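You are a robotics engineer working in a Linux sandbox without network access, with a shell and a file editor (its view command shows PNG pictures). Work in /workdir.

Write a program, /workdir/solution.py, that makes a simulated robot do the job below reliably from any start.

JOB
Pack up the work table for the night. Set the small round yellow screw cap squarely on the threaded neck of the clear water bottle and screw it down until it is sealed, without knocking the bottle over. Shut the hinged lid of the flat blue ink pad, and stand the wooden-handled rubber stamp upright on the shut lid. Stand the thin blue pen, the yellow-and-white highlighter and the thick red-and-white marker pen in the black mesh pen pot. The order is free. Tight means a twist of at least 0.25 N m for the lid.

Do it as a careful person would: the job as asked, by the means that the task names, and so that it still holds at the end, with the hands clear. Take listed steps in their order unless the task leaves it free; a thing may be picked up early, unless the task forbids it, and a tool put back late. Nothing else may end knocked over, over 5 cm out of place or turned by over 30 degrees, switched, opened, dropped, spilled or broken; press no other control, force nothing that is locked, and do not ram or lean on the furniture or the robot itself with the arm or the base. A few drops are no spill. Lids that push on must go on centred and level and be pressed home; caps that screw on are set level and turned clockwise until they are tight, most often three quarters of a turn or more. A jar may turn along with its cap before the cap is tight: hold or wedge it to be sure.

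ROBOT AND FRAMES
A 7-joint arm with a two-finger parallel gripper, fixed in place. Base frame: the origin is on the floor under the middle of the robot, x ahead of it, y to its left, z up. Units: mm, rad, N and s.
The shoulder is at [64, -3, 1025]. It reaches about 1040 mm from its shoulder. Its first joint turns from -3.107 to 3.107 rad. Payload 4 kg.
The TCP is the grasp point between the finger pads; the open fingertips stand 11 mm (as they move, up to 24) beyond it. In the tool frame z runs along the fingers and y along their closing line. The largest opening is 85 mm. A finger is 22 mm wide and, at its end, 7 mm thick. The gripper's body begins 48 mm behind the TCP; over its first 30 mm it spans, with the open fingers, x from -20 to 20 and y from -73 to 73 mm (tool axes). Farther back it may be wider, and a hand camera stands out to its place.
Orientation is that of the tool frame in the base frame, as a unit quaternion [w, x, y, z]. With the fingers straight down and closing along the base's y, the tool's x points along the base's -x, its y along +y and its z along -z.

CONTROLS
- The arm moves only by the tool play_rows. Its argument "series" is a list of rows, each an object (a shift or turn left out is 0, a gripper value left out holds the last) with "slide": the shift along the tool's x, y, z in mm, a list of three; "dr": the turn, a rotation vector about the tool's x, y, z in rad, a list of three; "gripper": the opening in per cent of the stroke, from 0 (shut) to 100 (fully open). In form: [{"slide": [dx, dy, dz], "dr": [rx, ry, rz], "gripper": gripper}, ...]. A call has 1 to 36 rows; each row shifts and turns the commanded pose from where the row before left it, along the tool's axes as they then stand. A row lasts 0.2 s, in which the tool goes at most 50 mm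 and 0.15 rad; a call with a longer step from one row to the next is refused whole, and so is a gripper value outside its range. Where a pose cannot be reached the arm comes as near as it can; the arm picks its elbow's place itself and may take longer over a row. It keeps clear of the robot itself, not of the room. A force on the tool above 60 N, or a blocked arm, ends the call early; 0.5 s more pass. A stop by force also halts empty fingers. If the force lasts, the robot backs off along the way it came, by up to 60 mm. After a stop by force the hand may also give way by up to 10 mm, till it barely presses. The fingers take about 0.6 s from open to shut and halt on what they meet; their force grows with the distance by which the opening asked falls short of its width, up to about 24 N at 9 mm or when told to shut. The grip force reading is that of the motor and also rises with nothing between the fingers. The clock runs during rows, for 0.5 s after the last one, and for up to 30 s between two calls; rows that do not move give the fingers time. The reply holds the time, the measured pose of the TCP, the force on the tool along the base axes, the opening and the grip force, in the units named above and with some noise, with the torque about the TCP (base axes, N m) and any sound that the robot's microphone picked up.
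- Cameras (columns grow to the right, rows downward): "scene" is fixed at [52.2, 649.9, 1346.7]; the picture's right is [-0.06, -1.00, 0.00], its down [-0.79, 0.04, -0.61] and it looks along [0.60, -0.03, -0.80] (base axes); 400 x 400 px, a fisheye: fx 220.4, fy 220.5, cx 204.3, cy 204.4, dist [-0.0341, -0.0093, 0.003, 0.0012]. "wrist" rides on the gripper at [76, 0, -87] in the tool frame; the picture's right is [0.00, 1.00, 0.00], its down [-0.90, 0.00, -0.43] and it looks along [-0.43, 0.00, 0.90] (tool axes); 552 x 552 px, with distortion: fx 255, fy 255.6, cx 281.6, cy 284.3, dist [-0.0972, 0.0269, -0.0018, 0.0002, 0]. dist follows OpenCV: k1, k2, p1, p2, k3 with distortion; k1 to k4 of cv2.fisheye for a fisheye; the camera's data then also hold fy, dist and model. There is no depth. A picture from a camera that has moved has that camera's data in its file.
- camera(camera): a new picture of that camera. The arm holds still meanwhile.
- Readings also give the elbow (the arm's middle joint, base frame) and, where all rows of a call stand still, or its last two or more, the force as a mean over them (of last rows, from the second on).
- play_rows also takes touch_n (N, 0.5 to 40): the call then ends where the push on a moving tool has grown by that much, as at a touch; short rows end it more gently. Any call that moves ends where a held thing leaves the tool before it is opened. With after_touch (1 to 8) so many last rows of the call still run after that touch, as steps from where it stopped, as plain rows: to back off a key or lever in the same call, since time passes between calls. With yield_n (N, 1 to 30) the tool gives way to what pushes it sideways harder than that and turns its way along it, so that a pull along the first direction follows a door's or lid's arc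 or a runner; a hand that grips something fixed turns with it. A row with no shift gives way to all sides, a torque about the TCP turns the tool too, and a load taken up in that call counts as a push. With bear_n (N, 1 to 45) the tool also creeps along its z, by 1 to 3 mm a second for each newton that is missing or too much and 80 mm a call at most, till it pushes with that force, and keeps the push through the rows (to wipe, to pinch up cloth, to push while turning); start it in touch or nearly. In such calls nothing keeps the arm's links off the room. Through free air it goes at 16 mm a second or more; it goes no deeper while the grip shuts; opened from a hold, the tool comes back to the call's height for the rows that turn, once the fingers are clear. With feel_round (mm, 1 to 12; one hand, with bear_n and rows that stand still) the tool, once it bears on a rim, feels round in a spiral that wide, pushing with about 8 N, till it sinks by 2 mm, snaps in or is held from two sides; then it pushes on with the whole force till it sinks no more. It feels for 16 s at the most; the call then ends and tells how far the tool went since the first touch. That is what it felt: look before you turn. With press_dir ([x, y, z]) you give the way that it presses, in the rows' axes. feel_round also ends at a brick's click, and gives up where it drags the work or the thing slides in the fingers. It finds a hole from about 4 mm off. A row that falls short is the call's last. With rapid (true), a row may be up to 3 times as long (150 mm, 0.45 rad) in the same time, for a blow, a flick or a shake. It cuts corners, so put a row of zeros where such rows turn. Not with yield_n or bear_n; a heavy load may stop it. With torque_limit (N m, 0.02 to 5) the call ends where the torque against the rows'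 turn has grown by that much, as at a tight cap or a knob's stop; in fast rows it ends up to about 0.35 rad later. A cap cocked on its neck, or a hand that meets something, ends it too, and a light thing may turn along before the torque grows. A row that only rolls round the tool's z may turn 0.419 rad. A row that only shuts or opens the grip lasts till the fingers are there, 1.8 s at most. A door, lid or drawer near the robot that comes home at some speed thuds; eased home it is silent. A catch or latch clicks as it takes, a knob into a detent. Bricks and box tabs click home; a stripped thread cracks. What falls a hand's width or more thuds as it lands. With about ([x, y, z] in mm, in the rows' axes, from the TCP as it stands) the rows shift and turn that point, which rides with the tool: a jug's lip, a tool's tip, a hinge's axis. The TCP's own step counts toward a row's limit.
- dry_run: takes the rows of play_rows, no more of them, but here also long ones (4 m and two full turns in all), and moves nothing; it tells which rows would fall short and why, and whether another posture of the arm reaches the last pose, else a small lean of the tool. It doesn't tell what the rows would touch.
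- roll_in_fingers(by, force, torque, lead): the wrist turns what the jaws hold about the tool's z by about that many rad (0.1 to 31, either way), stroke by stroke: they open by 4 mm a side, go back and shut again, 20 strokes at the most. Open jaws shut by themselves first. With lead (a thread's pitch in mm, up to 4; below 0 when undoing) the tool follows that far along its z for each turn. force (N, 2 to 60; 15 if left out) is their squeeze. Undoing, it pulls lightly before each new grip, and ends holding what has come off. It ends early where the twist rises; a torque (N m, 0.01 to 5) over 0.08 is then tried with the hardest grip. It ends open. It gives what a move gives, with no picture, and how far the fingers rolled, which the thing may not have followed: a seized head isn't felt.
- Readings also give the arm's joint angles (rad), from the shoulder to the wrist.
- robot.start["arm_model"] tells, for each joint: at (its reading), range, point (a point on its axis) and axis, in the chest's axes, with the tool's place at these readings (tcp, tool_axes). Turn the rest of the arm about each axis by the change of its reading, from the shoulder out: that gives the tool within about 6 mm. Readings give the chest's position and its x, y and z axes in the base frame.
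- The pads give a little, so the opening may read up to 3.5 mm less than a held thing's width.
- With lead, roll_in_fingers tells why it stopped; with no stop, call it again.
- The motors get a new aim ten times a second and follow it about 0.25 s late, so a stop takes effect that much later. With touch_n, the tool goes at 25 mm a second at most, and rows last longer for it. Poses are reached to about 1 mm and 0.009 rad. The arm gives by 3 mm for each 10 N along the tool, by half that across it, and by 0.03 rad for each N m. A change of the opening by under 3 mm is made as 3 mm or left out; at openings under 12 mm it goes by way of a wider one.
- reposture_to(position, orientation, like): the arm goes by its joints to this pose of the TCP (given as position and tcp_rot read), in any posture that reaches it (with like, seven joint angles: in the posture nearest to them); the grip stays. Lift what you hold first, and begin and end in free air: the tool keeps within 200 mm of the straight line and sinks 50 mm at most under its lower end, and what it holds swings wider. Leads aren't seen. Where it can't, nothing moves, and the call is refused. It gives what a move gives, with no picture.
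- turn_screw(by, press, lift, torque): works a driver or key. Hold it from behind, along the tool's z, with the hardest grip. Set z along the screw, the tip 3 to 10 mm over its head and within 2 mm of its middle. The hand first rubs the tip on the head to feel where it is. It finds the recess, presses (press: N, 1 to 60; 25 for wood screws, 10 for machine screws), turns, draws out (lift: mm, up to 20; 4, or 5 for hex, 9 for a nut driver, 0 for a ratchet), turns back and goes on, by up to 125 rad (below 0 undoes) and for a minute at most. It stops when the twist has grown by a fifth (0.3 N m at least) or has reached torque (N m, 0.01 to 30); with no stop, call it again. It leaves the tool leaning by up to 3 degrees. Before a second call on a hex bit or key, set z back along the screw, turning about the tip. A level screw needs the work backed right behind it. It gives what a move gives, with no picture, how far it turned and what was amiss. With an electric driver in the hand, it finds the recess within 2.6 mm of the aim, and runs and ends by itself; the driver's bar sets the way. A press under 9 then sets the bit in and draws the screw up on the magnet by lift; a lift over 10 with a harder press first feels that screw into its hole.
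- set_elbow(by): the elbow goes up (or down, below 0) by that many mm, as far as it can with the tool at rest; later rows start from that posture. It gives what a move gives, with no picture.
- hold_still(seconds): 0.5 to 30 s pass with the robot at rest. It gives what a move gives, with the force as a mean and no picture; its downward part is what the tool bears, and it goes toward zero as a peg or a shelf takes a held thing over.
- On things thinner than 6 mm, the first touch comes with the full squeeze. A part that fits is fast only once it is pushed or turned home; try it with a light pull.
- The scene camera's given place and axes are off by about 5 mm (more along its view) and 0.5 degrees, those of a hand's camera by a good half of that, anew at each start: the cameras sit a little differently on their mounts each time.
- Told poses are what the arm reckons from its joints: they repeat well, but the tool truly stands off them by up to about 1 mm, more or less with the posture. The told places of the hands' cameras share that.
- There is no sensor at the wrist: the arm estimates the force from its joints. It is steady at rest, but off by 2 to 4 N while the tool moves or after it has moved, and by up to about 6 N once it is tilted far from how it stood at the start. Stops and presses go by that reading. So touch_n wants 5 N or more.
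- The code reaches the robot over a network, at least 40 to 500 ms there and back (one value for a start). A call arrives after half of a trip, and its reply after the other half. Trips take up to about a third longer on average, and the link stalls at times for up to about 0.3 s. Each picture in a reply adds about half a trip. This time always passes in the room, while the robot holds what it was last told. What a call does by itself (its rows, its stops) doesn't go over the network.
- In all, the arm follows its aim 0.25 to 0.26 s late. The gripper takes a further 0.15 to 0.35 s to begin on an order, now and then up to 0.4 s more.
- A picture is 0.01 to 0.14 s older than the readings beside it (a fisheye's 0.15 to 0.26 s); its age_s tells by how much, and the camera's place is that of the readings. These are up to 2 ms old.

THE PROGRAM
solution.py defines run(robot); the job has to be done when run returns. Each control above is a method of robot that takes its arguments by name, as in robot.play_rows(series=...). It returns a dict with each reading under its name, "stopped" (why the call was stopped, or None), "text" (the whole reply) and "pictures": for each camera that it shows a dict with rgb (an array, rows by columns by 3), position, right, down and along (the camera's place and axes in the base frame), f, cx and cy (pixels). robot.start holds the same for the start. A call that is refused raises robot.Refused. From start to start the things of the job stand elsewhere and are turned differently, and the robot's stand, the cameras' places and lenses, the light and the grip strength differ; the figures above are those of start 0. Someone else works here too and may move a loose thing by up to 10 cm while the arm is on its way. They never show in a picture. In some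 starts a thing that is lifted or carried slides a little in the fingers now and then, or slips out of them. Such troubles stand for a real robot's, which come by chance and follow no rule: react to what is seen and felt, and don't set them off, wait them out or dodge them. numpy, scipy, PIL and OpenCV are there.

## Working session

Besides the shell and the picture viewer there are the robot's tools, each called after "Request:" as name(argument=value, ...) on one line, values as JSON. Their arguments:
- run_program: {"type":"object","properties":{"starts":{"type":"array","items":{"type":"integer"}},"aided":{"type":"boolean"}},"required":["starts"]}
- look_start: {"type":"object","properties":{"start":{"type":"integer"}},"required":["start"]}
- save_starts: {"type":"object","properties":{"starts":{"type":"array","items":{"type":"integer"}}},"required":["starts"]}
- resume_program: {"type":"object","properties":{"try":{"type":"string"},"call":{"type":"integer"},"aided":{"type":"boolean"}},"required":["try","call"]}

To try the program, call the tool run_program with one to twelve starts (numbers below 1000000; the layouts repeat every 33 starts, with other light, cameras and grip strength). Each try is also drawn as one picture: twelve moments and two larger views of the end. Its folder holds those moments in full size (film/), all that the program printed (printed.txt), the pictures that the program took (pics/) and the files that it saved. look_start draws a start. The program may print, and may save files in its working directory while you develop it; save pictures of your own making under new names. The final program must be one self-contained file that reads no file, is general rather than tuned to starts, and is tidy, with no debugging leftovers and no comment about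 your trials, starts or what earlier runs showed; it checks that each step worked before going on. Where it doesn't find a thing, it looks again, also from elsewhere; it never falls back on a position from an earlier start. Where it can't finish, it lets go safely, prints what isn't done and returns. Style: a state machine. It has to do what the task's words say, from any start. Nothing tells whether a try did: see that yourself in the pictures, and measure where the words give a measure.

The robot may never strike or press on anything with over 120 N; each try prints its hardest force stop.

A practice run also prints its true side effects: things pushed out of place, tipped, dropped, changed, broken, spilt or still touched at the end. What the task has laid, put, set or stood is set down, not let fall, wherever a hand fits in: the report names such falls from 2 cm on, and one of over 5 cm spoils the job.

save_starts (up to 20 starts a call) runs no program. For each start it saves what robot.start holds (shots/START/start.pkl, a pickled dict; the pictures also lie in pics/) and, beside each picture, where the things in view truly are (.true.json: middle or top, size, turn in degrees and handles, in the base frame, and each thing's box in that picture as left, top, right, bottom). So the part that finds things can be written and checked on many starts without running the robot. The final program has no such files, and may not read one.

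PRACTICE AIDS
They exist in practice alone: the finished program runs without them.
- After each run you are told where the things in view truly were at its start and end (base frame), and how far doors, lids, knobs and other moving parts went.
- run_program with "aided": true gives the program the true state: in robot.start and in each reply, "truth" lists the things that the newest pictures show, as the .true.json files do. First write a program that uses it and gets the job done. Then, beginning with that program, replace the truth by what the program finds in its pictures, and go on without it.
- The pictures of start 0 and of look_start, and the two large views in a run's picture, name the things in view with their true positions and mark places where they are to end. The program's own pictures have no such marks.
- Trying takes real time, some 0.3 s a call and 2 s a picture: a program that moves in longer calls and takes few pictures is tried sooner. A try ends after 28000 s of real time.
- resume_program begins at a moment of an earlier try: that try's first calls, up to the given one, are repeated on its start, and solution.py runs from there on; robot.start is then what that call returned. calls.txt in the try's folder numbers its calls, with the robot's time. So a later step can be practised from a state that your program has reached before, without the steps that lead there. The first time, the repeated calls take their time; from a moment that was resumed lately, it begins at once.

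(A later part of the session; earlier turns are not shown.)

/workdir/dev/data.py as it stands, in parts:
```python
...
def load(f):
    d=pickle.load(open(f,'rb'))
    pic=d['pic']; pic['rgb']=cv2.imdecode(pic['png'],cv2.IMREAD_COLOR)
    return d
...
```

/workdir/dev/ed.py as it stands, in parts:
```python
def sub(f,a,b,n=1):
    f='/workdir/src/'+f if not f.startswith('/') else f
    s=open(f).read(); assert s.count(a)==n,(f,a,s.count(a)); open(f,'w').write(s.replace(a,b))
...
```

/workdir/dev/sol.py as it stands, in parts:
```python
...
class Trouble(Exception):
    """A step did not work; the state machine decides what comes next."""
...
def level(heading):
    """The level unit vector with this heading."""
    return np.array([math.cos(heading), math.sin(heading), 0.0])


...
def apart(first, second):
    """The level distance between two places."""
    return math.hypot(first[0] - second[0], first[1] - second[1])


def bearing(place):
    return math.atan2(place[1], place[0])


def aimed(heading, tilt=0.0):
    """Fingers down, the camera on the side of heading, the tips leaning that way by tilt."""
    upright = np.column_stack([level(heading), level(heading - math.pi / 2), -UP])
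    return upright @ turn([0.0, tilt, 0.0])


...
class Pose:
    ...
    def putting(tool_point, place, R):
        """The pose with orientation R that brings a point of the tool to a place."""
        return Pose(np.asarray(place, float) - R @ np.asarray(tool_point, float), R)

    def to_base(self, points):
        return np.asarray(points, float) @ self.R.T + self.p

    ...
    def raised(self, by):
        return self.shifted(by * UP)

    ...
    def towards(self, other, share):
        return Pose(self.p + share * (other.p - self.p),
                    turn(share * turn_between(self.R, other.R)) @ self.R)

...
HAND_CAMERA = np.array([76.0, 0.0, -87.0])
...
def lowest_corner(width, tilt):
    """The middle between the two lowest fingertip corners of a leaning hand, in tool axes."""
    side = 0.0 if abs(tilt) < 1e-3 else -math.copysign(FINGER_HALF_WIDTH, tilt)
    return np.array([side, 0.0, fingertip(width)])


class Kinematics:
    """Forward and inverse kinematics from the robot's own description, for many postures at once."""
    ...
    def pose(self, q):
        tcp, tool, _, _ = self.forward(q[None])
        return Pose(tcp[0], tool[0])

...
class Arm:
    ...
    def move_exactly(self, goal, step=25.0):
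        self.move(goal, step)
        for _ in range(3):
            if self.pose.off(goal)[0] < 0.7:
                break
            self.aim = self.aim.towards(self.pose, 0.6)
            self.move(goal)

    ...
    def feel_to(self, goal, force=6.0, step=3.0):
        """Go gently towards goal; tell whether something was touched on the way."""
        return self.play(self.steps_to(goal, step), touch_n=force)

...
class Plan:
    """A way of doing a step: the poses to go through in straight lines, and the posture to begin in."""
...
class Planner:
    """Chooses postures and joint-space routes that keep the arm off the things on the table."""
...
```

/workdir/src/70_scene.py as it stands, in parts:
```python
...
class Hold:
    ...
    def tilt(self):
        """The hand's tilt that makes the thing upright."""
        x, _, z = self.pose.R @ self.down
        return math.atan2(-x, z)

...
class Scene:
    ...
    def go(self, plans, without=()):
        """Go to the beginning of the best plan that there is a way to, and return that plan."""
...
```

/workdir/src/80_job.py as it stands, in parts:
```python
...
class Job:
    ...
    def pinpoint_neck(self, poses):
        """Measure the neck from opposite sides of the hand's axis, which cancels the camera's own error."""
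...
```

```bash
cd /workdir; cat src/70_scene.py
```

```text
# ---------------------------------------------------------------------------- what the robot knows

# Where the camera surveys the table from: x, y, height over the hand's start, heading and tilt.
SURVEY = ((400, -80, 160, 0.0, 0.3), (400, 200, 160, 0.2, 0.3), (340, 470, 160, 0.5, 0.3),
          (520, 330, 100, 1.9, 0.0), (620, 220, 140, 0.3, 0.5), (580, 60, 100, -1.3, 0.0))
WORK_MIDDLE, WORK_REACH = (600.0, 200.0), 600.0
HEADINGS = np.linspace(0.0, 2 * math.pi, 18, endpoint=False)


@dataclass
class Hold:
    """A thing in the fingers: its pose in tool axes, and its foot and its way down in its own axes."""
    thing: Thing
    pose: Pose
    foot: np.ndarray
    down: np.ndarray

    @property
    def tilt(self):
        """The hand's tilt that makes the thing upright."""
        x, _, z = self.pose.R @ self.down
        return math.atan2(-x, z)

    def standing(self, place, heading):
        """The hand's pose that stands the thing on a place."""
        return Pose.putting(self.pose.to_base(self.foot), place, aimed(heading, self.tilt))

    def balls(self):
        posts = np.array(self.thing.posts, float)
        if self.thing is STAMP:
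            posts = np.array([(x, y, 12.0, 20.0) for x in (-14.0, 14.0) for y in (-14.0, 14.0)])
        return np.column_stack([self.pose.to_base(posts[:, :3]), posts[:, 3]])


class Scene:
    """What has been seen of the table, the looks that keep it up to date, and the ways across it."""

    def __init__(self, robot):
        self.robot = robot
        self.arm = Arm(robot)
        self.start_height = self.arm.pose.p[2]
        self.planner = Planner(Kinematics(robot.start), table=self.start_height - 130.0)
        self.mount = None
        self.known = {}
        self.hold = None

    @property
    def table(self):
        return self.planner.table

    def place(self, thing, height=0.0):
        """The point at a height over the table where a thing was last seen."""
        return at_height(self.known[thing].pose.p, self.table + height)

    def note_table(self, felt):
        """Take over the table's height from a touch; the camera sits that much further along its view."""
        self.mount[5] += self.table - felt
        self.planner.table = felt

    def posts(self, without=()):
        posts = [post for thing, seen in self.known.items() if thing not in without
                 for post in thing.posts_at(seen.pose)]
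        return posts

    def load(self):
        return self.hold.balls() if self.hold else NO_LOAD

    def rank(self, plans, width, without=(), load=None):
        if self.known:
            self.planner.fence = max(750.0, *(seen.pose.p[0] + 70.0 for seen in self.known.values()))
        return self.planner.rank(plans, width, self.posts(without), self.load() if load is None else load, self.arm.q)

    def go(self, plans, without=()):
        """Go to the beginning of the best plan that there is a way to, and return that plan."""
        for plan in self.rank(plans, self.arm.width, without)[:6]:
            route = self.planner.route(self.arm.q, plan.posture, self.arm.width, self.load(), self.posts())
            if route:
                say("go", len(route), "room", plan.room, "cost", plan.cost, plan.detail, plan.posture)  #DEV
                for q in route:
                    self.arm.take_posture(q, self.planner.kinematics.pose(q))
                return plan
        raise Trouble("the arm has no free way there")

    def photograph(self, tag=""):
        reply = self.robot.camera(camera="wrist")
        keep(reply, self.arm, tag, self)  #DEV
        view = View(reply["pictures"]["wrist"], self.arm.pose, self.arm.width)
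        if self.mount is not None:
            view.set_mount(self.mount)
        return view

    def survey(self):
        """Pictures of the whole table from high up; the first ones also calibrate the camera."""
        views = []
        for x, y, height, heading, tilt in SURVEY:
            self.go([Plan([Pose.putting(HAND_CAMERA, (x, y, self.start_height + height), aimed(heading, tilt))])])
            views.append(self.photograph("survey"))
        if self.mount is None:
            self.mount, self.planner.table = calibrate(views)
        return views

    def overlook(self, place, distance=380.0, slant=0.0, unlike=None):
        """A picture of a place from above, at about this distance and slant, or from another side than a view."""
        plans = []
        for heading, tilt, further in itertools.product(HEADINGS, (0.0, 0.2, 0.4, 0.6, 0.8), (0.0, 60.0)):
            camera = place - (distance + further) * aimed(heading, tilt - 0.15)[:, 2]
            cost = 3.0 * abs(tilt - 0.15 - slant) + further / 60.0
            if unlike:
                cost += max(0.0, 4.0 - apart(camera, unlike.camera.p) / 40.0)
            plans.append(Plan([Pose.putting(HAND_CAMERA, camera, aimed(heading, tilt))], cost))
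        self.go(plans)
        return self.photograph("overlook")

    def find(self, thing, views, middle=WORK_MIDDLE, reach=WORK_REACH, height=0.0):
        """Search the views for a thing that rests at a height over the table; note it and tell whether it is there."""
        found = search(thing, views, self.table + height, middle, reach)
        report(self, thing, found)  #DEV
        if not found or found[0].agreement < thing.sure:
            return False
        self.known[thing] = found[0]
        return True

    def spot(self, thing):
        """Look at a thing from here and, failing that, from elsewhere; tell whether the hand stayed here."""
        last, reach = self.place(thing), POSSIBLE_SHIFT + 30.0
        view = self.photograph(thing.name)
        if self.find(thing, [view], last, reach):
            return True
        for slant in (0.0, 0.4):
            view = self.overlook(last + thing.landmark * UP, slant=slant, unlike=view)
            if self.find(thing, [view], last, reach):
                return False
        raise Trouble(f"the {thing.name} is not where it was seen")

    def approach(self, thing, ways, without=()):
        """Go to the beginning of the best of ways() and look at the thing; return the plan, fitted to what is seen."""
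        for _ in range(4):
            before = self.known[thing].pose
            plan = self.go(ways(), without)
            if self.spot(thing):
                now = self.known[thing].pose
                if thing is SHUT_PAD and now.R[:, 0] @ before.R[:, 0] < 0.0:
                    now = now.swung(math.pi * UP, now.p)
                distance, angle = before.off(now)
                if distance < 10.0 and angle < 0.12:
                    return replace(plan, poses=[now.carrying(before.seeing(pose)) for pose in plan.poses])
        raise Trouble(f"the {thing.name} does not stay in one place")
```

```bash
cd /workdir; cat src/80_job.py; cat dev/debug.py dev/build.py dev/x.py
```

```text
# ---------------------------------------------------------------------------- the job

TASKS = {PAD: "shutting the ink pad", CAP: "sealing the bottle", STAMP: "standing the stamp on the pad",
         **{pen: f"standing the {pen.name} in the pot" for pen in PENS}}
TRIES = 5
PEN_GRIP = 114.0
TIGHT = 0.25


class Job:
    """The state machine. Each state is a method that does one step, checks it and returns the next state."""

    def __init__(self, robot):
        self.scene = Scene(robot)
        self.arm = self.scene.arm
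        self.task = None
        self.done = set()
        self.tries = dict.fromkeys([None, *TASKS], 0)
        self.plan = None

    def run(self):
        state = self.survey
        while state:
            say("==", state.__name__, self.task.name if self.task else "")  #DEV
            try:
                state = state()
            except Trouble as trouble:
                print(f"Trouble with {TASKS.get(self.task, 'looking round')}: {trouble}.")
                state = None
        for task, words in TASKS.items():
            if task not in self.done:
                print(f"Not done: {words}.")

    # ---- choosing what to do

    def survey(self):
        views = self.scene.survey()
        for thing in (BOTTLE, POT, *TASKS):
            self.scene.find(thing, views)
        return self.choose

    def choose(self):
        first_steps = {PAD: self.shut_lid, CAP: self.pick_cap, STAMP: self.pick_stamp}
        for task in TASKS:
            if task.name not in DEV.get("tasks", [task.name]): continue  #DEV
            if task not in self.done and self.tries[task] < TRIES:
                self.task = task
                self.tries[task] += 1
                return first_steps.get(task, self.pick_pen)
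        return None

    def finish_task(self):
        self.done.add(self.task)
        return self.choose

    # ---- handling

    def touch_table(self, pose, tilt):
        """Feel down until the open fingertips, on both sides of a thing, touch the table as they would in pose."""
        arm, scene = self.arm, self.scene
        arm.move_exactly(pose.raised(28.0))
        if arm.feel_to(pose.raised(8.0), force=7.0, step=5.0):
            raise Trouble("a finger came down on something")
        if not arm.feel_to(pose.raised(-8.0), step=1.5):
            raise Trouble("the fingers did not find the table")
        felt = arm.pose.to_base(lowest_corner(arm.opening, tilt))[2]
        say("felt table", felt, arm.force)  #DEV
        if abs(felt - scene.table) > 6.0:
            raise Trouble("a finger came down on something")
        scene.note_table(felt)

    def hover_at(self, pose, tilt, width, gap):
        """Bring the hand to the height at which the fingertips, once shut to width, clear the table by gap."""
        lowest = pose.to_base(lowest_corner(width, tilt))[2]
        self.arm.move_exactly(pose.raised(self.scene.table + gap - lowest))

    def grip(self, width):
        self.arm.shut()
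        say("grip", self.arm.width, self.arm.force)  #DEV
        if not width - 4.5 < self.arm.width < width + 3.5:
            raise Trouble("the fingers did not close on it squarely")

    def take(self, thing, foot, down):
        """Note that the thing is in the fingers, centred between them."""
        pose = self.arm.pose.seeing(self.scene.known.pop(thing).pose)
        if thing in PENS:
            axis = pose.R[:, 0]
            pose = Pose(pose.p, turn([0.0, -math.atan2(axis[2], axis[0]), 0.0]))
        self.scene.hold = Hold(thing, Pose(pose.p * (1.0, 0.0, 1.0), pose.R), np.array(foot), np.array(down))

    def release(self, opening, away):
        """Let go of what stands on its support, and draw the hand back."""
        hold, arm = self.scene.hold, self.arm
        self.scene.known[hold.thing] = Sighting(arm.pose.carrying(hold.pose), 0.0)
        arm.open_to(opening)
        self.scene.hold = None
        arm.withdraw(arm.aim.R[:, 2] * -away)

    # ---- the ink pad

    def lid_ways(self):
        """Come down behind the lid with shut fingers, and follow it round its hinge."""
        seen = self.scene.known[PAD]
        tip = box((-FINGER_HALF_WIDTH, FINGER_HALF_WIDTH), (-7.5, 7.5), (fingertip(0.0) - 12.0, fingertip(0.0)))
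        back = seen.pose.R[:, 1]
        plans = []
        for quarter, tilt in itertools.product(np.arange(0.0, 4.0, 0.5), (0.0, -0.25, 0.25, -0.5, 0.5, 0.7)):
            R = aimed(seen.heading + quarter * math.pi / 2, tilt)
            arc = []
            for angle in np.linspace(seen.lid, 0.0, 12):
                lid = seen.pose.carrying(lid_pose(angle))
                pose = Pose.putting((0.0, 0.0, fingertip(0.0)), lid.to_base((0.0, -58.0, 0.0)), R)
                arc.append(pose.shifted((LID_THICKNESS - lid.to_tool(pose.to_base(tip))[:, 2].min()) * lid.R[:, 2]))
            over_lid = R[:, 2] @ back
            behind = arc[0].shifted((16.0 + 25.0 * max(over_lid, 0.0)) * back)
            above = behind.raised(45.0)
            look = Pose.putting(HAND_CAMERA, seen.pose.p + 260.0 * UP - 260.0 * math.tan(tilt) * level(bearing(R[:, 0])) * 0.6, R)
            plans.append(Plan([look, above, behind, *arc], 2.0 * abs(tilt) + 4.0 * max(over_lid, 0.0) + quarter % 1.0, tilt))
        return plans

    def shut_lid(self):
        arm, scene = self.arm, self.scene
        arm.shut()
        plan = scene.approach(PAD, self.lid_ways, without=[PAD])
        _, above, behind, *arc = plan.poses
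        arm.move(above)
        if arm.feel_to(behind, force=7.0, step=5.0):
            raise Trouble("the fingers came down on something")
        arm.play([step for a, b in zip([behind, *arc], arc[:-1]) for step in (a.towards(b, 0.5), b)], touch_n=15.0)
        arm.feel_to(arc[-1].raised(-8.0), step=2.0)
        say("lid touch", arm.force, arm.pose.to_base(lowest_corner(0.0, plan.detail))[2])  #DEV
        arm.bear(20.0, [arm.aim] * 8)
        height = arm.pose.to_base(lowest_corner(0.0, plan.detail))[2] - scene.table
        say("lid pressed", arm.force, height + scene.table)  #DEV
        arm.withdraw(50.0 * UP)
        scene.known[SHUT_PAD] = scene.known.pop(PAD)
        view = scene.overlook(scene.place(SHUT_PAD), 260.0)
        if not scene.find(SHUT_PAD, [view], scene.place(SHUT_PAD), 130.0):
            raise Trouble("the lid is not shut")
        return self.finish_task

    # ---- the stamp

    def stamp_set_ways(self, hold):
        top = self.scene.place(SHUT_PAD, PAD_HEIGHT)
        plans = []
        for heading in HEADINGS:
            stand = hold.standing(top, heading)
            look = stand.raised(100.0).shifted((60.0 * math.sin(hold.tilt) - 60.0) * level(heading))
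            plans.append(Plan([look, stand.raised(30.0), stand]))
        return plans

    def stamp_ways(self):
        scene, plans = self.scene, []
        stamp = scene.known[STAMP].pose
        for tilt in (0.0, 0.25, 0.45, 0.65, 0.85):
            grasps = [Pose.putting((0.0, 0.0, 6.0), stamp.to_base((0.0, 0.0, KNOB_HEIGHT)), aimed(heading, tilt))
                      for heading in HEADINGS]
            hold = Hold(STAMP, grasps[0].seeing(stamp), np.zeros(3), -UP)
            onward = scene.rank(self.stamp_set_ways(hold), 40.0, without=[STAMP, SHUT_PAD], load=hold.balls())
            if onward:
                plans += [Plan([grasp.backed(110.0), grasp.backed(40.0), grasp, grasp.raised(25.0),
                                grasp.raised(45.0).backed(45.0)], 3.0 * tilt + onward[0].cost, tilt) for grasp in grasps]
        return plans

    def pick_stamp(self):
        arm, scene = self.arm, self.scene
        arm.open_to(56.0)
        _, near, grasp, lifted, away = scene.approach(STAMP, self.stamp_ways, without=[STAMP]).poses
        arm.move_exactly(near)
        if arm.feel_to(grasp, force=7.0, step=5.0):
            raise Trouble("a finger came down on something")
        self.grip(2 * KNOB_RADIUS)
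        self.take(STAMP, np.zeros(3), -UP)
        arm.move(lifted, 10.0)
        arm.move(away)
        scene.photograph("held")  #DEV
        return self.set_stamp

    def set_stamp(self):
        arm, scene = self.arm, self.scene
        _, above, stand = scene.approach(SHUT_PAD, lambda: self.stamp_set_ways(scene.hold), without=[SHUT_PAD]).poses
        arm.move_exactly(above)
        if not (arm.feel_to(stand.raised(8.0), step=5.0) or arm.feel_to(stand.raised(-8.0), step=1.5)):
            raise Trouble("the stamp did not meet the lid")
        say("stamp set", arm.pose.p - stand.p, arm.force)  #DEV
        self.release(56.0, 70.0)
        view = scene.overlook(scene.place(SHUT_PAD, 50.0), 260.0, slant=0.4)
        if not scene.find(STAMP, [view], scene.place(SHUT_PAD), 40.0, height=PAD_HEIGHT):
            raise Trouble("the stamp does not stand on the lid")
        return self.finish_task

    # ---- the pens

    def pen_set_ways(self, hold):
        scene, plans = self.scene, []
        floor = scene.place(POT, POT_FLOOR)
        spot = floor + 16.0 * level(2.1 * PENS.index(hold.thing))
        for heading, side in itertools.product(HEADINGS, (-1.0, 1.0)):
            stand = hold.standing(spot, heading)
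            above = stand.raised(150.0)
            look = above.swung(0.55 * above.R[:, 1], above.p).shifted(75.0 * side * above.R[:, 1])
            plans.append(Plan([look, above, stand.raised(75.0), stand, stand.backed(60.0)]))
        return plans

    def pen_ways(self):
        scene, pen, plans = self.scene, self.task, []
        seen = scene.known[pen]
        opening = 2 * pen.rest + 22.0
        for end, tilt in itertools.product((-1.0, 1.0), (0.3, 0.45, 0.6)):
            foot, down = np.array([end * pen.radius, 0.0, 0.0]), np.array([end, 0.0, 0.0])
            corner = at_height(seen.pose.to_base(foot - PEN_GRIP * down), scene.table)
            grasp = Pose.putting(lowest_corner(opening, tilt), corner, aimed(bearing(seen.pose.R @ down), tilt))
            hold = Hold(pen, grasp.seeing(seen.pose), foot, down)
            onward = scene.rank(self.pen_set_ways(hold), opening, without=[*PENS, POT], load=hold.balls())
            if onward:
                cost = onward[0].cost + 3.0 * abs(tilt - 0.4) + 0.5 * ((end > 0) != (pen is THIN_PEN))
                plans.append(Plan([grasp.backed(120.0), grasp.raised(28.0), grasp, grasp.raised(30.0).backed(70.0)],
                                  cost, (tilt, foot, down)))
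        return plans

    def pick_pen(self):
        arm, scene, pen = self.arm, self.scene, self.task
        arm.open_to(2 * pen.rest + 22.0)
        plan = scene.approach(pen, self.pen_ways, without=[pen])
        (_, lifted, grasp, away), (tilt, foot, down) = plan.poses, plan.detail
        self.touch_table(grasp, tilt)
        self.hover_at(grasp, tilt, 2 * pen.rest, 1.0)
        self.grip(2 * pen.rest)
        self.take(pen, foot, down)
        arm.move(lifted, 10.0)
        arm.move(away)
        scene.photograph("held")  #DEV
        return self.stand_pen

    def stand_pen(self):
        arm, scene = self.arm, self.scene
        _, above, _, stand, _ = scene.approach(POT, lambda: self.pen_set_ways(scene.hold), without=[*PENS, POT]).poses
        arm.move(above)
        if not (arm.feel_to(stand.raised(10.0), step=5.0) or arm.feel_to(stand.raised(-10.0), step=1.5)):
            raise Trouble("the pen did not meet the pot's floor")
        say("pen set", arm.pose.p - stand.p, arm.force)  #DEV
        scene.photograph("in pot")  #DEV
        self.release(2 * self.task.rest + 12.0, 60.0)
        scene.known.pop(self.task)
        scene.overlook(scene.place(POT, POT_RIM), 220.0)
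        scene.overlook(scene.place(POT, POT_RIM), 240.0, slant=0.5)
        return self.finish_task

    # ---- the cap

    def strokes(self, middle, about, span):
        """The poses of one clockwise stroke about an upright axis, with middle halfway through."""
        return [middle.swung(-angle * UP, about) for angle in np.linspace(-span / 2, span / 2, 5)]

    def cap_set_ways(self, hold):
        """Look at the neck from two sides, then come down and turn; the palm must reach the cap as well."""
        scene, plans = self.scene, []
        seat = scene.place(BOTTLE, CAP_SEAT)
        for heading, span in itertools.product(HEADINGS, (1.6, 0.8)):
            stroke = self.strokes(hold.standing(seat, heading), seat, span)
            look = Pose.putting((0.0, 0.0, 85.0), scene.place(BOTTLE, BOTTLE.landmark), stroke[0].R)
            rolls = [look.swung(share * math.pi * look.R[:, 2], look.p) for share in (1.0, 0.5)]
            plans.append(Plan([*rolls, look, stroke[0].raised(25.0), *stroke], 1.0 / span, span))
        return plans

    def cap_ways(self):
        scene, plans = self.scene, []
        cap = Pose(scene.place(CAP), np.eye(3))
        for tilt in (0.0, 0.25, 0.4, 0.55, 0.7):
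            corner = lowest_corner(2 * CAP_RADIUS, tilt) + (4.0 * (tilt > 0.0), 0.0, 0.0)
            grasps = [Pose.putting(corner, cap.p + 2.0 * UP, aimed(heading, tilt)) for heading in HEADINGS]
            hold = Hold(CAP, grasps[0].seeing(cap), np.zeros(3), -UP)
            onward = scene.rank(self.cap_set_ways(hold), 50.0, without=[CAP, BOTTLE], load=hold.balls())
            for grasp, way in itertools.product(grasps if onward else [], (-1.0, 1.0)):
                half, across = (grasp.swung(way * share * math.pi * UP, cap.p) for share in (0.25, 0.5))
                plans.append(Plan([grasp.backed(110.0), grasp.raised(28.0), grasp, half, across, across.raised(30.0),
                                   across.raised(30.0).backed(70.0)], 8.0 * tilt + onward[0].cost, tilt))
        return plans

    def pick_cap(self):
        """Grip the cap twice, at right angles, so that it ends centred in the hand both ways."""
        arm, scene = self.arm, self.scene
        arm.open_to(50.0)
        plan = scene.approach(CAP, self.cap_ways, without=[CAP])
        (_, _, grasp, _, across, lifted, away), tilt = plan.poses, plan.detail
        self.touch_table(grasp, tilt)
        self.hover_at(grasp, tilt, 2 * CAP_RADIUS, 2.0)
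        self.grip(2 * CAP_RADIUS)
        first = arm.pose
        arm.open_to(50.0)
        arm.play([arm.aim.swung(share * turn_between(grasp.R, across.R), scene.place(CAP)) for share in np.linspace(0, 1, 17)])
        arm.check_arrival()
        self.hover_at(across, tilt, 2 * CAP_RADIUS, 2.0)
        self.grip(2 * CAP_RADIUS)
        planes = np.array([first.R[:, 1], arm.pose.R[:, 1], UP])
        centre = np.linalg.solve(planes, np.sum(planes * [first.p, arm.pose.p, scene.place(CAP)], axis=1))
        say("cap centre", centre - scene.place(CAP))  #DEV
        scene.known[CAP] = Sighting(Pose(centre, np.eye(3)), 1.0)
        self.take(CAP, np.zeros(3), -UP)
        arm.move(lifted, 10.0)
        arm.move(away)
        scene.photograph("held")  #DEV
        return self.set_cap

    def pinpoint_neck(self, poses):
        """Measure the neck from opposite sides of the hand's axis, which cancels the camera's own error."""
        arm, scene = self.arm, self.scene
        views = []
        for pose in poses:
            arm.move(pose)
            arm.rest()
            views.append(scene.photograph("neck"))
        seen = [refine(BOTTLE, [view], scene.table, scene.place(BOTTLE)) for view in views]
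        say("neck", [(s.pose.p[:2].round(1).tolist(), round(s.agreement, 2)) for s in seen], DEV["truth"].get("water bottle", {}).get("centre"))  #DEV
        if min(one.agreement for one in seen) < BOTTLE.sure or apart(seen[0].pose.p, seen[1].pose.p) > 6.0:
            raise Trouble("the neck is not seen in the same place twice")
        scene.known[BOTTLE].pose = seen[0].pose.towards(seen[1].pose, 0.5)

    def set_cap(self):
        arm, scene = self.arm, self.scene
        plan = scene.approach(BOTTLE, lambda: self.cap_set_ways(scene.hold), without=[BOTTLE])
        before = scene.place(BOTTLE)
        self.pinpoint_neck([plan.poses[0], plan.poses[2]])
        self.plan = replace(plan, poses=[pose.shifted(scene.place(BOTTLE) - before) for pose in plan.poses[4:]])
        seated = scene.hold.standing(scene.place(BOTTLE, CAP_SEAT), bearing(self.plan.poses[0].R[:, 0]))
        arm.move(seated.raised(25.0))
        arm.move_exactly(seated.raised(11.0), 5.0)
        say("above neck", arm.pose.p - seated.p)  #DEV
        if not arm.feel_to(arm.aim.raised(-18.0), step=1.2):
            raise Trouble("the cap did not meet the neck")
        say("cap set", arm.pose.p - seated.p, arm.force)  #DEV
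        if arm.pose.p[2] - seated.p[2] > 3.0:
            raise Trouble("the cap sits on the neck's edge")
        return self.screw_cap

    def swing(self, angle, about):
        """The rows of a clockwise turn about an upright axis."""
        count = math.ceil(abs(angle) / 0.08)
        return [self.arm.aim.swung(-angle * (i + 1) / count * UP, about) for i in range(count)]

    def screw_cap(self):
        arm, scene = self.arm, self.scene
        span, axis, heading = self.plan.detail, scene.place(BOTTLE), bearing(self.plan.poses[0].R[:, 0])
        for stroke in range(math.ceil(4.7 / span)):
            if stroke:
                arm.move_exactly(scene.hold.standing(at_height(axis, bottom), heading))
                self.grip(2 * CAP_RADIUS)
            arm.bear(10.0, [arm.aim] * 3 + self.swing(span, axis))
            bottom = arm.pose.carrying(scene.hold.pose).p[2]
            say("stroke", bottom - scene.table, arm.pose.carrying(scene.hold.pose).p[:2] - axis[:2], arm.force, arm.torque, rel_yaw(self))  #DEV
            arm.play([arm.aim.raised(3.0)])
            arm.open_to(46.0)
            arm.aim = arm.pose
            arm.play(self.swing(-span, axis))
        self.release(STROKE, 60.0)
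        return self.tighten_cap

    def palm_ways(self):
        """Press on the cap with the palm, flat or, at arm's length, with its edge; then turn."""
        top, plans = self.scene.place(BOTTLE, SEALED_TOP), []
        for heading, tilt in itertools.product(HEADINGS, (0.0, 0.3, 0.45, 0.6, 0.75)):
            if DEV.get("tilt", tilt) != tilt: continue  #DEV
            edge = PALM - (PALM_HALF_WIDTH * (tilt > 0.0), 0.0, 0.0)
            stroke = self.strokes(Pose.putting(edge, top, aimed(heading, tilt)), top, 0.8)
            look = Pose.putting((0.0, 0.0, 75.0), top, stroke[0].R)
            plans.append(Plan([look, stroke[0].raised(12.0), *stroke], 8.0 * tilt, edge))
        return plans

    def tighten_cap(self):
        arm, scene = self.arm, self.scene
        scene.known.pop(CAP)
        plan = scene.go(self.palm_ways(), without=[BOTTLE])
        scene.photograph("capped")  #DEV
        _, above, start, *_ = plan.poses
        axis = scene.place(BOTTLE)
        for _ in range(3):
            arm.move_exactly(above)
            if not arm.feel_to(arm.aim.raised(-20.0), step=1.5):
                raise Trouble("the palm did not meet the cap")
            say("palm", arm.pose.to_base(plan.detail) - axis, arm.force, arm.torque)  #DEV
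            arm.bear(42.0, [arm.aim] * 6)
            say("pressed", arm.pose.to_base(plan.detail) - axis, arm.force, arm.torque)  #DEV
            for _ in range(3):
                arm.bear(42.0, self.swing(0.8 / 3, axis))
                twist = (arm.torque - np.cross(at_height(axis, scene.table + SEALED_TOP) - arm.pose.p, arm.force) / 1000.0)
                say("twist", twist, arm.force, arm.pose.to_base(plan.detail) - axis, rel_yaw(self))  #DEV
            arm.withdraw(25.0 * UP, 5.0)
        arm.move(plan.poses[0])
        scene.photograph("sealed")  #DEV
        return self.finish_task


def run(robot):
    Job(robot).run()
# ---- development only
import pickle, os
DEV = {"n": 0, "t": 0.0, "truth": {}, "quiet": False}
def note(arm, reply):
    DEV["t"] = reply.get("time_s", DEV["t"])
    take_truth(reply)
    if reply.get("stopped") and "as much as was asked" not in reply["stopped"]: say("STOPPED", reply["stopped"])
    for line in reply["text"].split("\n"):
        if line.lower().startswith(("sound", "heard")) or "microphone" in line: say("SOUND", line)
    if "out of reach" in reply["text"]: say("REACH", [l for l in reply["text"].split("\n") if "out of reach" in l])
def take_truth(reply):
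    tr = reply.get("truth")
    if tr:
        DEV["fresh"] = {t["name"]: t for t in tr}
        DEV["truth"].update(DEV["fresh"])
def say(*a):
    if DEV["quiet"]: return
    def f(v):
        if isinstance(v, np.ndarray): return np.array2string(v.round(2 if np.abs(v).max() < 10 else 1), separator=",", suppress_small=True, max_line_width=200).replace(" ", "") if v.size else "[]"
        if isinstance(v, (float, np.floating)): return "%.2f" % v
        return str(v)
    if __name__ == "sol": print("[%.0f]" % DEV["t"], *[f(v) for v in a], flush=True)
    else:
        with open("log.txt", "a") as log: print("[%.0f]" % DEV["t"], *[f(v) for v in a], file=log)
def keep(reply, arm, tag="", scene=None):
    take_truth(reply)
    DEV["n"] += 1
    pic = dict(list(reply["pictures"].values())[0])
    pic["png"] = cv2.imencode(".png", pic.pop("rgb"))[1]
    more = {}
    if scene is not None:
        more = {"mount": None if scene.mount is None else scene.mount.copy(), "table": scene.table,
                "known": {t.name: (s.pose.p, s.pose.R) for t, s in scene.known.items()},
                "hold": scene.hold and (scene.hold.thing.name, scene.hold.pose.p, scene.hold.pose.R, scene.hold.foot, scene.hold.down)}
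    pickle.dump({"pic": pic, "p": arm.pose.p, "R": arm.pose.R, "q": arm.q, "width": arm.width, "t": DEV["t"], "truth": dict(DEV["truth"]),
                 "fresh": list(DEV.get("fresh", {})), "tag": tag, **more}, open("v%03d_%s.pkl" % (DEV["n"], tag.replace(" ", "_")), "wb"))
TRUE_NAME = {"cap": "lid", "bottle": "water bottle", "stamp": "rubber stamp", "shut ink pad": "ink pad", "thin pen": "pen"}
def report(scene, thing, found):
    if not found: return say("find", thing.name, "NONE", "v%d" % DEV["n"])
    f = found[0]; t = DEV["truth"].get(TRUE_NAME.get(thing.name, thing.name)); err = ""
    if t:
        c = f.pose.to_base([{"highlighter": -6.8, "marker pen": -7.5}.get(thing.name, 0.0), 0, 0]); err = "err %.1f,%.1f" % tuple(c[:2] - t["centre"][:2])
    second = max([g.agreement for g in found[1:] if apart(g.pose.p, f.pose.p) > 45] + [0])
    say("find", thing.name, "%.2f/%.2f" % (f.agreement, second), f.pose.p[:2], "%.0f" % math.degrees(f.heading) if thing.headings > 1 else "", err, "v%d" % DEV["n"], "LOW" if f.agreement < thing.sure else "")
def rel_yaw(job):
    take_truth(job.scene.robot.camera(camera="scene")); take_truth(job.scene.robot.camera(camera="wrist"))
    b, c = DEV["truth"].get("water bottle"), DEV["truth"].get("lid")
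    if not b or not c: return ""
    return "rel %d bottle %s yaw %d tilt %s cap %s tilt %s %s" % ((c["yaw"] - b["yaw"]) % 360, b["centre"][:2], b["yaw"], b.get("tilt"), c["centre"], c.get("tilt"), [n for n in ("water bottle", "lid") if n not in DEV["fresh"]])
import glob,sys,re
final='final' in sys.argv
extra=[a for a in sys.argv[1:] if a.endswith('.py')]
parts=[open(f).read() for f in sorted(glob.glob('/workdir/src/*.py'))]
s=''.join(parts)
if final: s=''.join(l for l in s.splitlines(True) if not l.rstrip().endswith('#DEV'))
else: s+='\n\n'+open('/workdir/dev/debug.py').read()+''.join('\n\n'+open(f).read() for f in extra)
out='/workdir/solution.py' if 'lib' not in sys.argv else '/workdir/dev/sol.py'
open(out,'w').write(s.rstrip('\n')+'\n'); compile(s,'solution.py','exec'); print('built',out,len(s.splitlines()),'lines')
DEV["tasks"]=["cap"]
```

```bash
cd /workdir; cat runs/015_start1/log.txt; cat runs/015_start12/log.txt; python3 - <<'E'
import pickle
for s in range(33):
    d=pickle.load(open(f'shots/{s}/start.pkl','rb'))
    print(s,d['position'],d['chest position'],[round(x,2) for x in d['joint angles']])
E
cat dev/data.py dev/ed.py
```

```text
[0] == survey 
[0] go 1 room 202.21 cost 0.61 None [-0.38,-0.21,0.,1.5,-0.11,1.56,0.37]
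[7] go 1 room 202.21 cost 0.26 None [0.7,-0.09,0.,1.41,0.14,1.55,-0.48]
[11] go 1 room 202.21 cost 0.32 None [1.19,0.33,0.,0.93,0.19,1.65,-0.66]
[0] == survey 
[0] go 1 room 202.21 cost 0.73 None [-0.38,-0.22,0.,1.57,-0.11,1.5,0.38]
[9] go 1 room 202.21 cost 0.27 None [0.69,-0.1,0.,1.48,0.14,1.49,-0.49]
[13] go 1 room 202.21 cost 0.14 None [1.19,0.31,0.,1.01,0.19,1.58,-0.67]
0 [256.1, 275.8, 1130.3] [0.1, -0.1, 1024.9] [0.93, 0.06, -0.02, 1.53, 0.0, 1.55, 2.19]
1 [369.7, 69.9, 1171.1] [-0.0, -0.0, 1024.8] [2.06, -0.42, 1.26, 1.47, 0.41, 1.78, 2.4]
2 [426.7, -79.2, 1137.4] [0.1, 0.1, 1024.7] [0.39, 0.16, 0.75, 1.43, -0.11, 1.6, -2.8]
3 [347.1, 145.9, 1132.7] [0.1, -0.0, 1024.7] [0.27, 0.02, -0.2, 1.56, 0.01, 1.56, 2.67]
4 [198.8, 319.7, 1104.5] [0.2, -0.1, 1024.8] [1.15, 0.08, -0.0, 1.58, 0.0, 1.47, 1.98]
5 [96.1, 363.7, 1167.9] [-0.0, -0.1, 1024.9] [1.53, 0.12, 0.08, 1.34, -0.01, 1.68, 1.68]
6 [391.6, 227.9, 1143.1] [-0.0, 0.1, 1024.8] [0.47, 0.22, -0.17, 1.3, 0.04, 1.62, 2.5]
7 [212.6, 310.1, 1176.1] [0.0, -0.2, 1024.8] [1.12, 0.08, 0.01, 1.36, -0.0, 1.7, 2.03]
8 [358.6, 114.3, 1214.9] [-0.1, 0.1, 1024.8] [0.32, 0.04, -0.04, 1.28, 0.0, 1.82, 2.78]
9 [367.8, -79.4, 1176.4] [-0.1, 0.1, 1024.9] [-0.1, 0.01, 0.15, 1.43, -0.0, 1.7, -2.88]
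10 [369.5, -69.7, 1165.3] [-0.1, 0.1, 1024.7] [-2.2, -0.43, -1.29, 1.44, -0.42, 1.8, -2.32]
11 [357.4, 118.8, 1192.5] [0.0, -0.1, 1024.7] [2.21, -0.34, 1.35, 1.39, 0.34, 1.82, 2.36]
12 [376.2, 3.0, 1152.2] [-0.2, 0.1, 1024.8] [-1.95, -0.44, -1.28, 1.49, -0.43, 1.77, -2.53]
13 [171.7, 334.5, 1179.5] [0.0, 0.1, 1024.8] [1.31, 0.1, 0.07, 1.33, -0.01, 1.72, 1.91]
14 [140.0, 349.1, 1161.2] [0.2, 0.0, 1025.0] [1.36, 0.11, 0.02, 1.38, -0.0, 1.66, 1.8]
15 [126.0, 354.6, 1104.2] [0.0, -0.1, 1024.7] [1.38, 0.11, -0.01, 1.55, 0.0, 1.48, 1.76]
16 [350.8, -135.9, 1194.3] [-0.1, 0.0, 1024.8] [0.01, 0.02, 0.47, 1.37, -0.01, 1.76, -2.69]
17 [368.5, 76.6, 1184.8] [-0.0, 0.1, 1024.8] [2.08, -0.39, 1.28, 1.42, 0.38, 1.81, 2.42]
18 [450.5, -75.3, 1141.6] [0.2, -0.0, 1024.7] [0.23, 0.21, 0.56, 1.34, -0.11, 1.62, -2.83]
19 [168.6, 390.1, 1103.9] [-0.0, 0.0, 1024.9] [1.29, 0.22, -0.01, 1.42, 0.0, 1.5, 1.84]
20 [366.7, -83.4, 1140.2] [0.1, 0.1, 1024.9] [-2.23, -0.45, -1.29, 1.52, -0.44, 1.74, -2.25]
21 [208.1, 378.5, 1128.2] [0.1, -0.0, 1024.9] [1.24, 0.22, 0.07, 1.34, -0.02, 1.58, 1.96]
22 [219.3, 305.6, 1160.9] [0.1, -0.1, 1024.8] [1.09, 0.07, -0.0, 1.41, 0.0, 1.65, 2.05]
23 [119.6, 357.2, 1155.0] [-0.1, -0.0, 1024.8] [1.44, 0.11, 0.04, 1.39, -0.01, 1.64, 1.74]
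24 [359.7, 111.4, 1218.0] [-0.1, -0.1, 1025.1] [2.21, -0.31, 1.38, 1.3, 0.32, 1.89, 2.41]
25 [373.8, 43.6, 1134.0] [0.1, 0.0, 1024.7] [1.93, -0.41, 1.28, 1.6, 0.39, 1.66, 2.5]
26 [213.8, 309.0, 1163.9] [-0.0, -0.0, 1025.0] [1.11, 0.08, 0.0, 1.4, 0.0, 1.67, 2.04]
27 [265.3, 266.7, 1129.3] [-0.1, -0.2, 1024.7] [0.9, 0.05, -0.01, 1.54, 0.0, 1.55, 2.23]
28 [365.1, 91.4, 1179.7] [-0.1, -0.0, 1024.9] [2.1, -0.36, 1.31, 1.44, 0.35, 1.78, 2.41]
29 [369.1, -73.6, 1184.1] [0.1, -0.1, 1024.5] [-0.03, 0.01, 0.21, 1.41, -0.0, 1.72, -2.9]
30 [376.0, 3.3, 1175.0] [0.2, -0.1, 1024.7] [1.89, -0.46, 1.23, 1.46, 0.44, 1.82, 2.56]
31 [420.9, -186.5, 1153.2] [-0.2, -0.1, 1024.6] [-0.25, 0.22, 0.31, 1.27, -0.07, 1.66, -2.59]
32 [363.0, 99.6, 1148.3] [-0.1, -0.1, 1024.6] [2.1, -0.37, 1.31, 1.55, 0.36, 1.68, 2.38]
import pickle,glob,cv2,numpy as np,os,json
def load(f):
    d=pickle.load(open(f,'rb'))
    pic=d['pic']; pic['rgb']=cv2.imdecode(pic['png'],cv2.IMREAD_COLOR)
    return d
def views(run):
    return [load(f) for f in sorted(glob.glob(run+'/v*.pkl'))]
def mont(ims,cols,out,scale=1.0):
    ims=[cv2.resize(i,None,fx=scale,fy=scale,interpolation=cv2.INTER_AREA if scale<1 else cv2.INTER_CUBIC) if scale!=1 else i for i in ims]
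    h=max(i.shape[0] for i in ims); w=max(i.shape[1] for i in ims)
    rows=(len(ims)+cols-1)//cols
    M=np.zeros((rows*h,cols*w,3),np.uint8)
    for k,i in enumerate(ims):
        if i.ndim==2: i=np.dstack([i]*3)
        M[k//cols*h:k//cols*h+i.shape[0],k%cols*w:k%cols*w+i.shape[1]]=i
    cv2.imwrite(out,M[...,::-1])
def mk(S,d):
    v=S.View(d['pic'],S.Pose(d['p'],d['R']),d['width']); v.d=d; return v
def sub(f,a,b,n=1):
    f='/workdir/src/'+f if not f.startswith('/') else f
    s=open(f).read(); assert s.count(a)==n,(f,a,s.count(a)); open(f,'w').write(s.replace(a,b))
def between(f,a,b,new):
    f='/workdir/src/'+f if not f.startswith('/') else f
    s=open(f).read(); assert s.count(a)==1,(f,a,s.count(a)); i=s.index(a); j=s.index(b,i+1) if b else len(s); open(f,'w').write(s[:i]+new+s[j:])
```

```bash
cd /workdir; python3 - <<'E'
import sys; sys.path.insert(0,'dev')
from ed import *
sub('70_scene.py','''# Where the camera surveys the table from: x, y, height over the hand's start, heading and tilt.
SURVEY = ((400, -80, 160, 0.0, 0.3), (400, 200, 160, 0.2, 0.3), (340, 470, 160, 0.5, 0.3),
          (520, 330, 100, 1.9, 0.0), (620, 220, 140, 0.3, 0.5), (580, 60, 100, -1.3, 0.0))''','''# Where the camera surveys the table from: x, y, height over the shoulder, heading and tilt.
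SURVEY = ((400, -80, 265, 0.0, 0.3), (400, 200, 265, 0.2, 0.3), (340, 470, 265, 0.5, 0.3),
          (520, 330, 205, 1.9, 0.0), (620, 220, 245, 0.3, 0.5), (580, 60, 205, -1.3, 0.0))''')
sub('70_scene.py','''        self.start_height = self.arm.pose.p[2]
        self.planner = Planner(Kinematics(robot.start), table=self.start_height - 130.0)
''','''        kinematics = Kinematics(robot.start)
        self.shoulder = kinematics.shoulder
        self.planner = Planner(kinematics, table=self.shoulder[2] - 25.0)
''')
sub('70_scene.py','''            self.go([Plan([Pose.putting(HAND_CAMERA, (x, y, self.start_height + height), aimed(heading, tilt))])])
''','''            camera = np.array([x, y, self.shoulder[2] + height])
            self.go([Plan([Pose.putting(HAND_CAMERA, camera - inward * level(bearing(camera)), aimed(heading, tilt))],
                          inward / 20.0) for inward in (0.0, 30.0, 60.0, 120.0)])
''')
E
python3 dev/build.py dev/x.py
```

```text
built /workdir/solution.py 1439 lines
```

Request:
run_program(starts=[1,12], aided=true)

```text
start 1: the program ran to its end; ended at 60 s after 20 calls; force stops 0; side effects: none; picture: runs/016_start1/film.png
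truly, at the start (base frame, mm): water bottle middle [455.0, 8.0, 886.0], turned 70.0 degrees; ink pad lid middle [545.0, 455.0, 822.0], turned to 110.0 degrees (shut 0.0, open 180.0); rubber stamp middle [691.0, 267.0, 817.0], turned -96.0 degrees; ink pad middle [496.0, 477.0, 786.0], turned -114.0 degrees; pen middle [582.0, 78.0, 785.0], turned 177.0 degrees; pen pot middle [757.0, 2.0, 829.0], turned 97.0 degrees; highlighter middle [590.0, -97.0, 788.0], turned 0.0 degrees; marker pen middle [491.0, -151.0, 789.0], turned 0.0 degrees; marker pen cap middle [492.0, -99.0, 789.0], turned 0.0 degrees; lid middle [560.0, 200.0, 786.0], turned -90.0 degrees
truly, at the end (base frame, mm): water bottle middle [455.0, 8.0, 886.0], turned 70.0 degrees; ink pad lid middle [545.0, 455.0, 822.0], turned to 110.0 degrees (shut 0.0, open 180.0); rubber stamp middle [691.0, 267.0, 817.0], turned -96.0 degrees; ink pad middle [496.0, 477.0, 786.0], turned -114.0 degrees; pen middle [582.0, 78.0, 785.0], turned 177.0 degrees; highlighter middle [590.0, -97.0, 788.0], turned 0.0 degrees; marker pen middle [491.0, -151.0, 789.0], turned 0.0 degrees; lid middle [560.0, 200.0, 786.0], turned -90.0 degrees; highlighter cap middle [591.0, -50.0, 788.0], turned 0.0 degrees; middle table drawer middle [598.0, -25.0, 657.0], slid to 0.0 (shut 0.0, open 330.0); book middle [780.0, 412.0, 795.0], turned -90.0 degrees; poetry book cover middle [780.0, 416.0, 811.0], turned to -0.0 degrees (shut 0.0, open 180.0); left table drawer middle [598.0, 495.0, 657.0], slid to 0.0 (shut 0.0, open 330.0); sponge middle [975.0, 235.0, 796.0]; book label middle [932.0, 400.0, 780.0], turned -90.0 degrees; pencil middle [965.0, 60.0, 784.0], turned -81.0 degrees
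truly, parts that move: ink pad lid turns from 0 (shut) to 180 (open) degrees: 110 at the start, 110 to 110 on the way, 110 at the end; poetry book cover turns from 0 (shut) to 180 (open) degrees: -0 at the start, -0 to -0 on the way, -0 at the end; middle table drawer slides from 0 (shut) to 330 (open) mm: 0 at the start, 0 to 0 on the way, 0 at the end; left table drawer slides from 0 (shut) to 330 (open) mm: 0 at the start, 0 to 0 on the way, 0 at the end
Trouble with sealing the bottle: the fingers did not find the table.
Not done: shutting the ink pad.
Not done: sealing the bottle.
Not done: standing the stamp on the pad.
Not done: standing the marker pen in the pot.
Not done: standing the highlighter in the pot.
Not done: standing the thin pen in the pot.

start 12: the program ran to its end; ended at 87 s after 38 calls; force stops 0; side effects: water/cap is still touched; picture: runs/016_start12/film.png
truly, at the start (base frame, mm): water bottle middle [784.0, 201.0, 886.0], turned -150.0 degrees; ink pad lid middle [469.0, 429.0, 822.0], turned to 110.0 degrees (shut 0.0, open 180.0); rubber stamp middle [650.0, 206.0, 817.0], turned 128.0 degrees; ink pad middle [520.0, 444.0, 786.0], turned 106.0 degrees; pen middle [474.0, 6.0, 785.0], turned 110.0 degrees; pen pot middle [714.0, 88.0, 829.0], turned 19.0 degrees; highlighter middle [590.0, -97.0, 788.0], turned 0.0 degrees; marker pen middle [491.0, -151.0, 789.0], turned 0.0 degrees; marker pen cap middle [492.0, -99.0, 789.0], turned 0.0 degrees; highlighter cap middle [591.0, -50.0, 788.0], turned 0.0 degrees
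truly, at the end (base frame, mm): water bottle middle [784.0, 201.0, 886.0], turned -150.0 degrees; ink pad lid middle [469.0, 429.0, 822.0], turned to 110.0 degrees (shut 0.0, open 180.0); rubber stamp middle [650.0, 206.0, 817.0], turned 128.0 degrees; ink pad middle [520.0, 444.0, 786.0], turned 106.0 degrees; pen middle [474.0, 6.0, 785.0], turned 110.0 degrees; pen pot middle [714.0, 88.0, 829.0], turned 19.0 degrees; highlighter middle [590.0, -97.0, 788.0], turned 0.0 degrees; marker pen middle [491.0, -151.0, 789.0], turned 0.0 degrees; lid middle [774.0, 188.0, 1037.0], turned 41.0 degrees; spray bottle trigger middle [967.0, -66.0, 1005.0], turned to -0.0 degrees (shut 0.0, open 20.0); poetry book cover middle [780.0, 416.0, 811.0], turned to -0.0 degrees (shut 0.0, open 180.0); sponge middle [975.0, 235.0, 796.0]; book middle [780.0, 412.0, 795.0], turned -90.0 degrees; pencil middle [965.0, 60.0, 784.0], turned -81.0 degrees; desk fan vanes middle [1123.0, 100.0, 1045.0], turned to -0.0 degrees (shut 0.0, open 180.0); paste tub lid middle [1015.0, 370.0, 826.0], turned -90.0 degrees
truly, parts that move: ink pad lid turns from 0 (shut) to 180 (open) degrees: 110 at the start, 110 to 110 on the way, 110 at the end; poetry book cover turns from 0 (shut) to 180 (open) degrees: -0 at the start, -0 to -0 on the way, -0 at the end; middle table drawer slides from 0 (shut) to 330 (open) mm: 0 at the start, 0 to 0 on the way, 0 at the end; left table drawer slides from 0 (shut) to 330 (open) mm: 0 at the start, 0 to 0 on the way, 0 at the end; desk fan vanes turns from 0 (shut) to 180 (open) degrees: -0 at the start, -0 to -0 on the way, -0 at the end; spray bottle trigger turns from 0 (shut) to 20 (open) degrees: -0 at the start, -0 to -0 on the way, -0 at the end
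Trouble with sealing the bottle: the hand did not get where it was sent.
Not done: shutting the ink pad.
Not done: sealing the bottle.
Not done: standing the stamp on the pad.
Not done: standing the marker pen in the pot.
Not done: standing the highlighter in the pot.
Not done: standing the thin pen in the pot.
```

```bash
cd /workdir; cat runs/016_start1/log.txt; tail -5 runs/016_start1/calls.txt | cut -c1-400; cat runs/016_start12/log.txt; tail -4 runs/016_start12/calls.txt | cut -c1-600
```

```text
[0] == survey 
[0] go 1 room 202.21 cost 0.61 None [-0.38,-0.23,0.,1.65,-0.11,1.44,0.38]
[7] go 1 room 202.21 cost 0.26 None [0.7,-0.11,0.,1.56,0.14,1.42,-0.5]
[11] go 1 room 202.21 cost 0.14 None [1.19,0.3,0.,1.1,0.19,1.51,-0.68]
[14] go 1 room 164.00 cost 1.30 None [0.49,0.63,0.,0.66,-0.,1.85,1.41]
[22] go 1 room 169.40 cost 0.38 None [0.4,0.28,0.,1.3,0.06,1.07,-0.12]
[28] go 1 room 164.00 cost 0.90 None [0.26,0.52,0.,0.85,-0.,1.77,-1.56]
[33] calib 1621 [0.08,0.05,0.19] [1.05,1.43,-2.93] 782.14
[33] find bottle 0.55/0.21 [452.9,7.5]  err -2.1,-0.5 v6 
[33] find pen pot 0.79/0.38 [755.9,1.7]  err -1.1,-0.3 v6 
[33] find ink pad 0.89/0.00 [495.7,476.7] -114 err -0.3,-0.3 v6 
[33] find cap 0.99/0.64 [559.3,199.5]  err -0.7,-0.5 v6 
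[33] find stamp 0.90/0.19 [690.,267.]  err -1.0,0.0 v6 
[33] find marker pen 0.86/0.03 [489.3,-142.5] 89 err -1.8,1.0 v6 
[33] find highlighter 0.87/0.14 [588.7,-89.1] 89 err -1.4,1.1 v6 
[33] find thin pen 0.77/0.31 [582.3,76.5] 176 err 0.3,-1.5 v6 
[33] == choose 
[33] == pick_cap cap
[49] go 1 room 46.18 cost 1.15 0.00 [0.38,0.65,0.,1.37,-0.,1.13,-2.12]
[52] find cap 0.99/0.00 [559.7,199.4]  err -0.3,-0.6 v7 
16 53.8 s play_rows
17 54.7 s play_rows
18 55.6 s play_rows
19 57.1 s play_rows
20 60.0 s play_rows
[0] == survey 
[0] go 1 room 202.21 cost 0.73 None [-0.38,-0.23,0.,1.65,-0.11,1.44,0.38]
[9] go 1 room 202.21 cost 0.27 None [0.69,-0.11,0.,1.56,0.14,1.42,-0.5]
[13] go 1 room 202.21 cost 0.13 None [1.19,0.3,0.,1.1,0.19,1.51,-0.68]
[15] go 1 room 164.00 cost 1.30 None [0.49,0.63,0.,0.66,0.,1.85,1.41]
[22] go 1 room 169.40 cost 0.38 None [0.4,0.28,0.,1.3,0.05,1.07,-0.11]
[27] go 1 room 164.00 cost 0.90 None [0.26,0.52,0.,0.85,0.,1.77,-1.56]
[32] calib 1315 [-0.05,-0.44,0.33] [1.99,-1.3,0.38] 780.41
[32] find bottle 0.73/0.16 [786.8,199.3]  err 2.8,-1.7 v6 
[32] find pen pot 0.79/0.33 [714.5,85.7]  err 0.5,-2.3 v6 
[32] find ink pad 0.83/0.00 [521.7,441.9] 106 err 1.7,-2.1 v6 
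[32] find cap 0.99/0.57 [560.6,198.1]  err 0.6,-1.9 v6 
[32] find stamp 0.91/0.20 [650.4,204.1]  err 0.4,-1.9 v6 
[32] find marker pen 0.86/0.03 [489.6,-143.7] 88 err -1.6,-0.2 v6 
[32] find highlighter 0.87/0.00 [589.2,-90.8] 89 err -0.9,-0.6 v6 
[32] find thin pen 0.75/0.21 [473.1,3.1] 109 err -0.9,-2.9 v6 
[32] == choose 
[32] == pick_cap cap
[47] go 1 room 21.54 cost 8.10 0.40 [0.26,0.69,-0.7,1.61,0.92,1.16,-2.]
[50] find cap 1.00/0.21 [559.7,198.6]  err -0.3,-1.4 v7 
[56] felt table 779.68 [1.6,0.4,1.2]
[60] grip 31.20 [0.72,0.96,0.61]
[69] grip 31.60 [0.85,0.23,-0.48]
[69] cap centre [-0.33,0.02,0.]
[71] == set_cap cap
[71] go 3 room 15.67 cost 3.47 0.80 [0.15,0.82,0.,0.66,-0.23,1.33,-2.52]
[81] find bottle 0.77/0.40 [787.1,204.1]  err 3.1,3.1 v9 
[87] REACH ['out of reach, approached as far as the arm can: row 9 (row 9: joint 7 at its end (1 is at the shoulder); short by 2.0 mm and 0.052 rad)']
35 82.2 s play_rows
36 83.2 s hold_still
37 83.3 s camera
38 86.7 s play_rows
```

```bash
cd /workdir; python3 - <<'E'
import sys; sys.path.insert(0,'dev')
from ed import *
sub('80_job.py','''        arm.move_exactly(pose.raised(28.0))
        if arm.feel_to(pose.raised(8.0), force=7.0, step=5.0):
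            raise Trouble("a finger came down on something")
        if not arm.feel_to(pose.raised(-8.0), step=1.5):''','''        pose = pose.raised(scene.table - pose.to_base(lowest_corner(arm.opening, tilt))[2])
        arm.move_exactly(pose.raised(28.0))
        if arm.feel_to(pose.raised(7.0), force=7.0, step=5.0):
            raise Trouble("a finger came down on something")
        if not arm.feel_to(pose.raised(-11.0), step=1.5):''')
sub('80_job.py','''        self.pinpoint_neck([plan.poses[0], plan.poses[2]])''','''        self.pinpoint_neck(plan.poses[:3])''')
sub('80_job.py','''apart(seen[0].pose.p, seen[1].pose.p) > 6.0:''','''apart(seen[0].pose.p, seen[-1].pose.p) > 8.0:''')
sub('80_job.py','''seen[0].pose.towards(seen[1].pose, 0.5)''','''seen[0].pose.towards(seen[-1].pose, 0.5)''')
E
python3 dev/build.py dev/x.py
```

```text
built /workdir/solution.py 1440 lines
```

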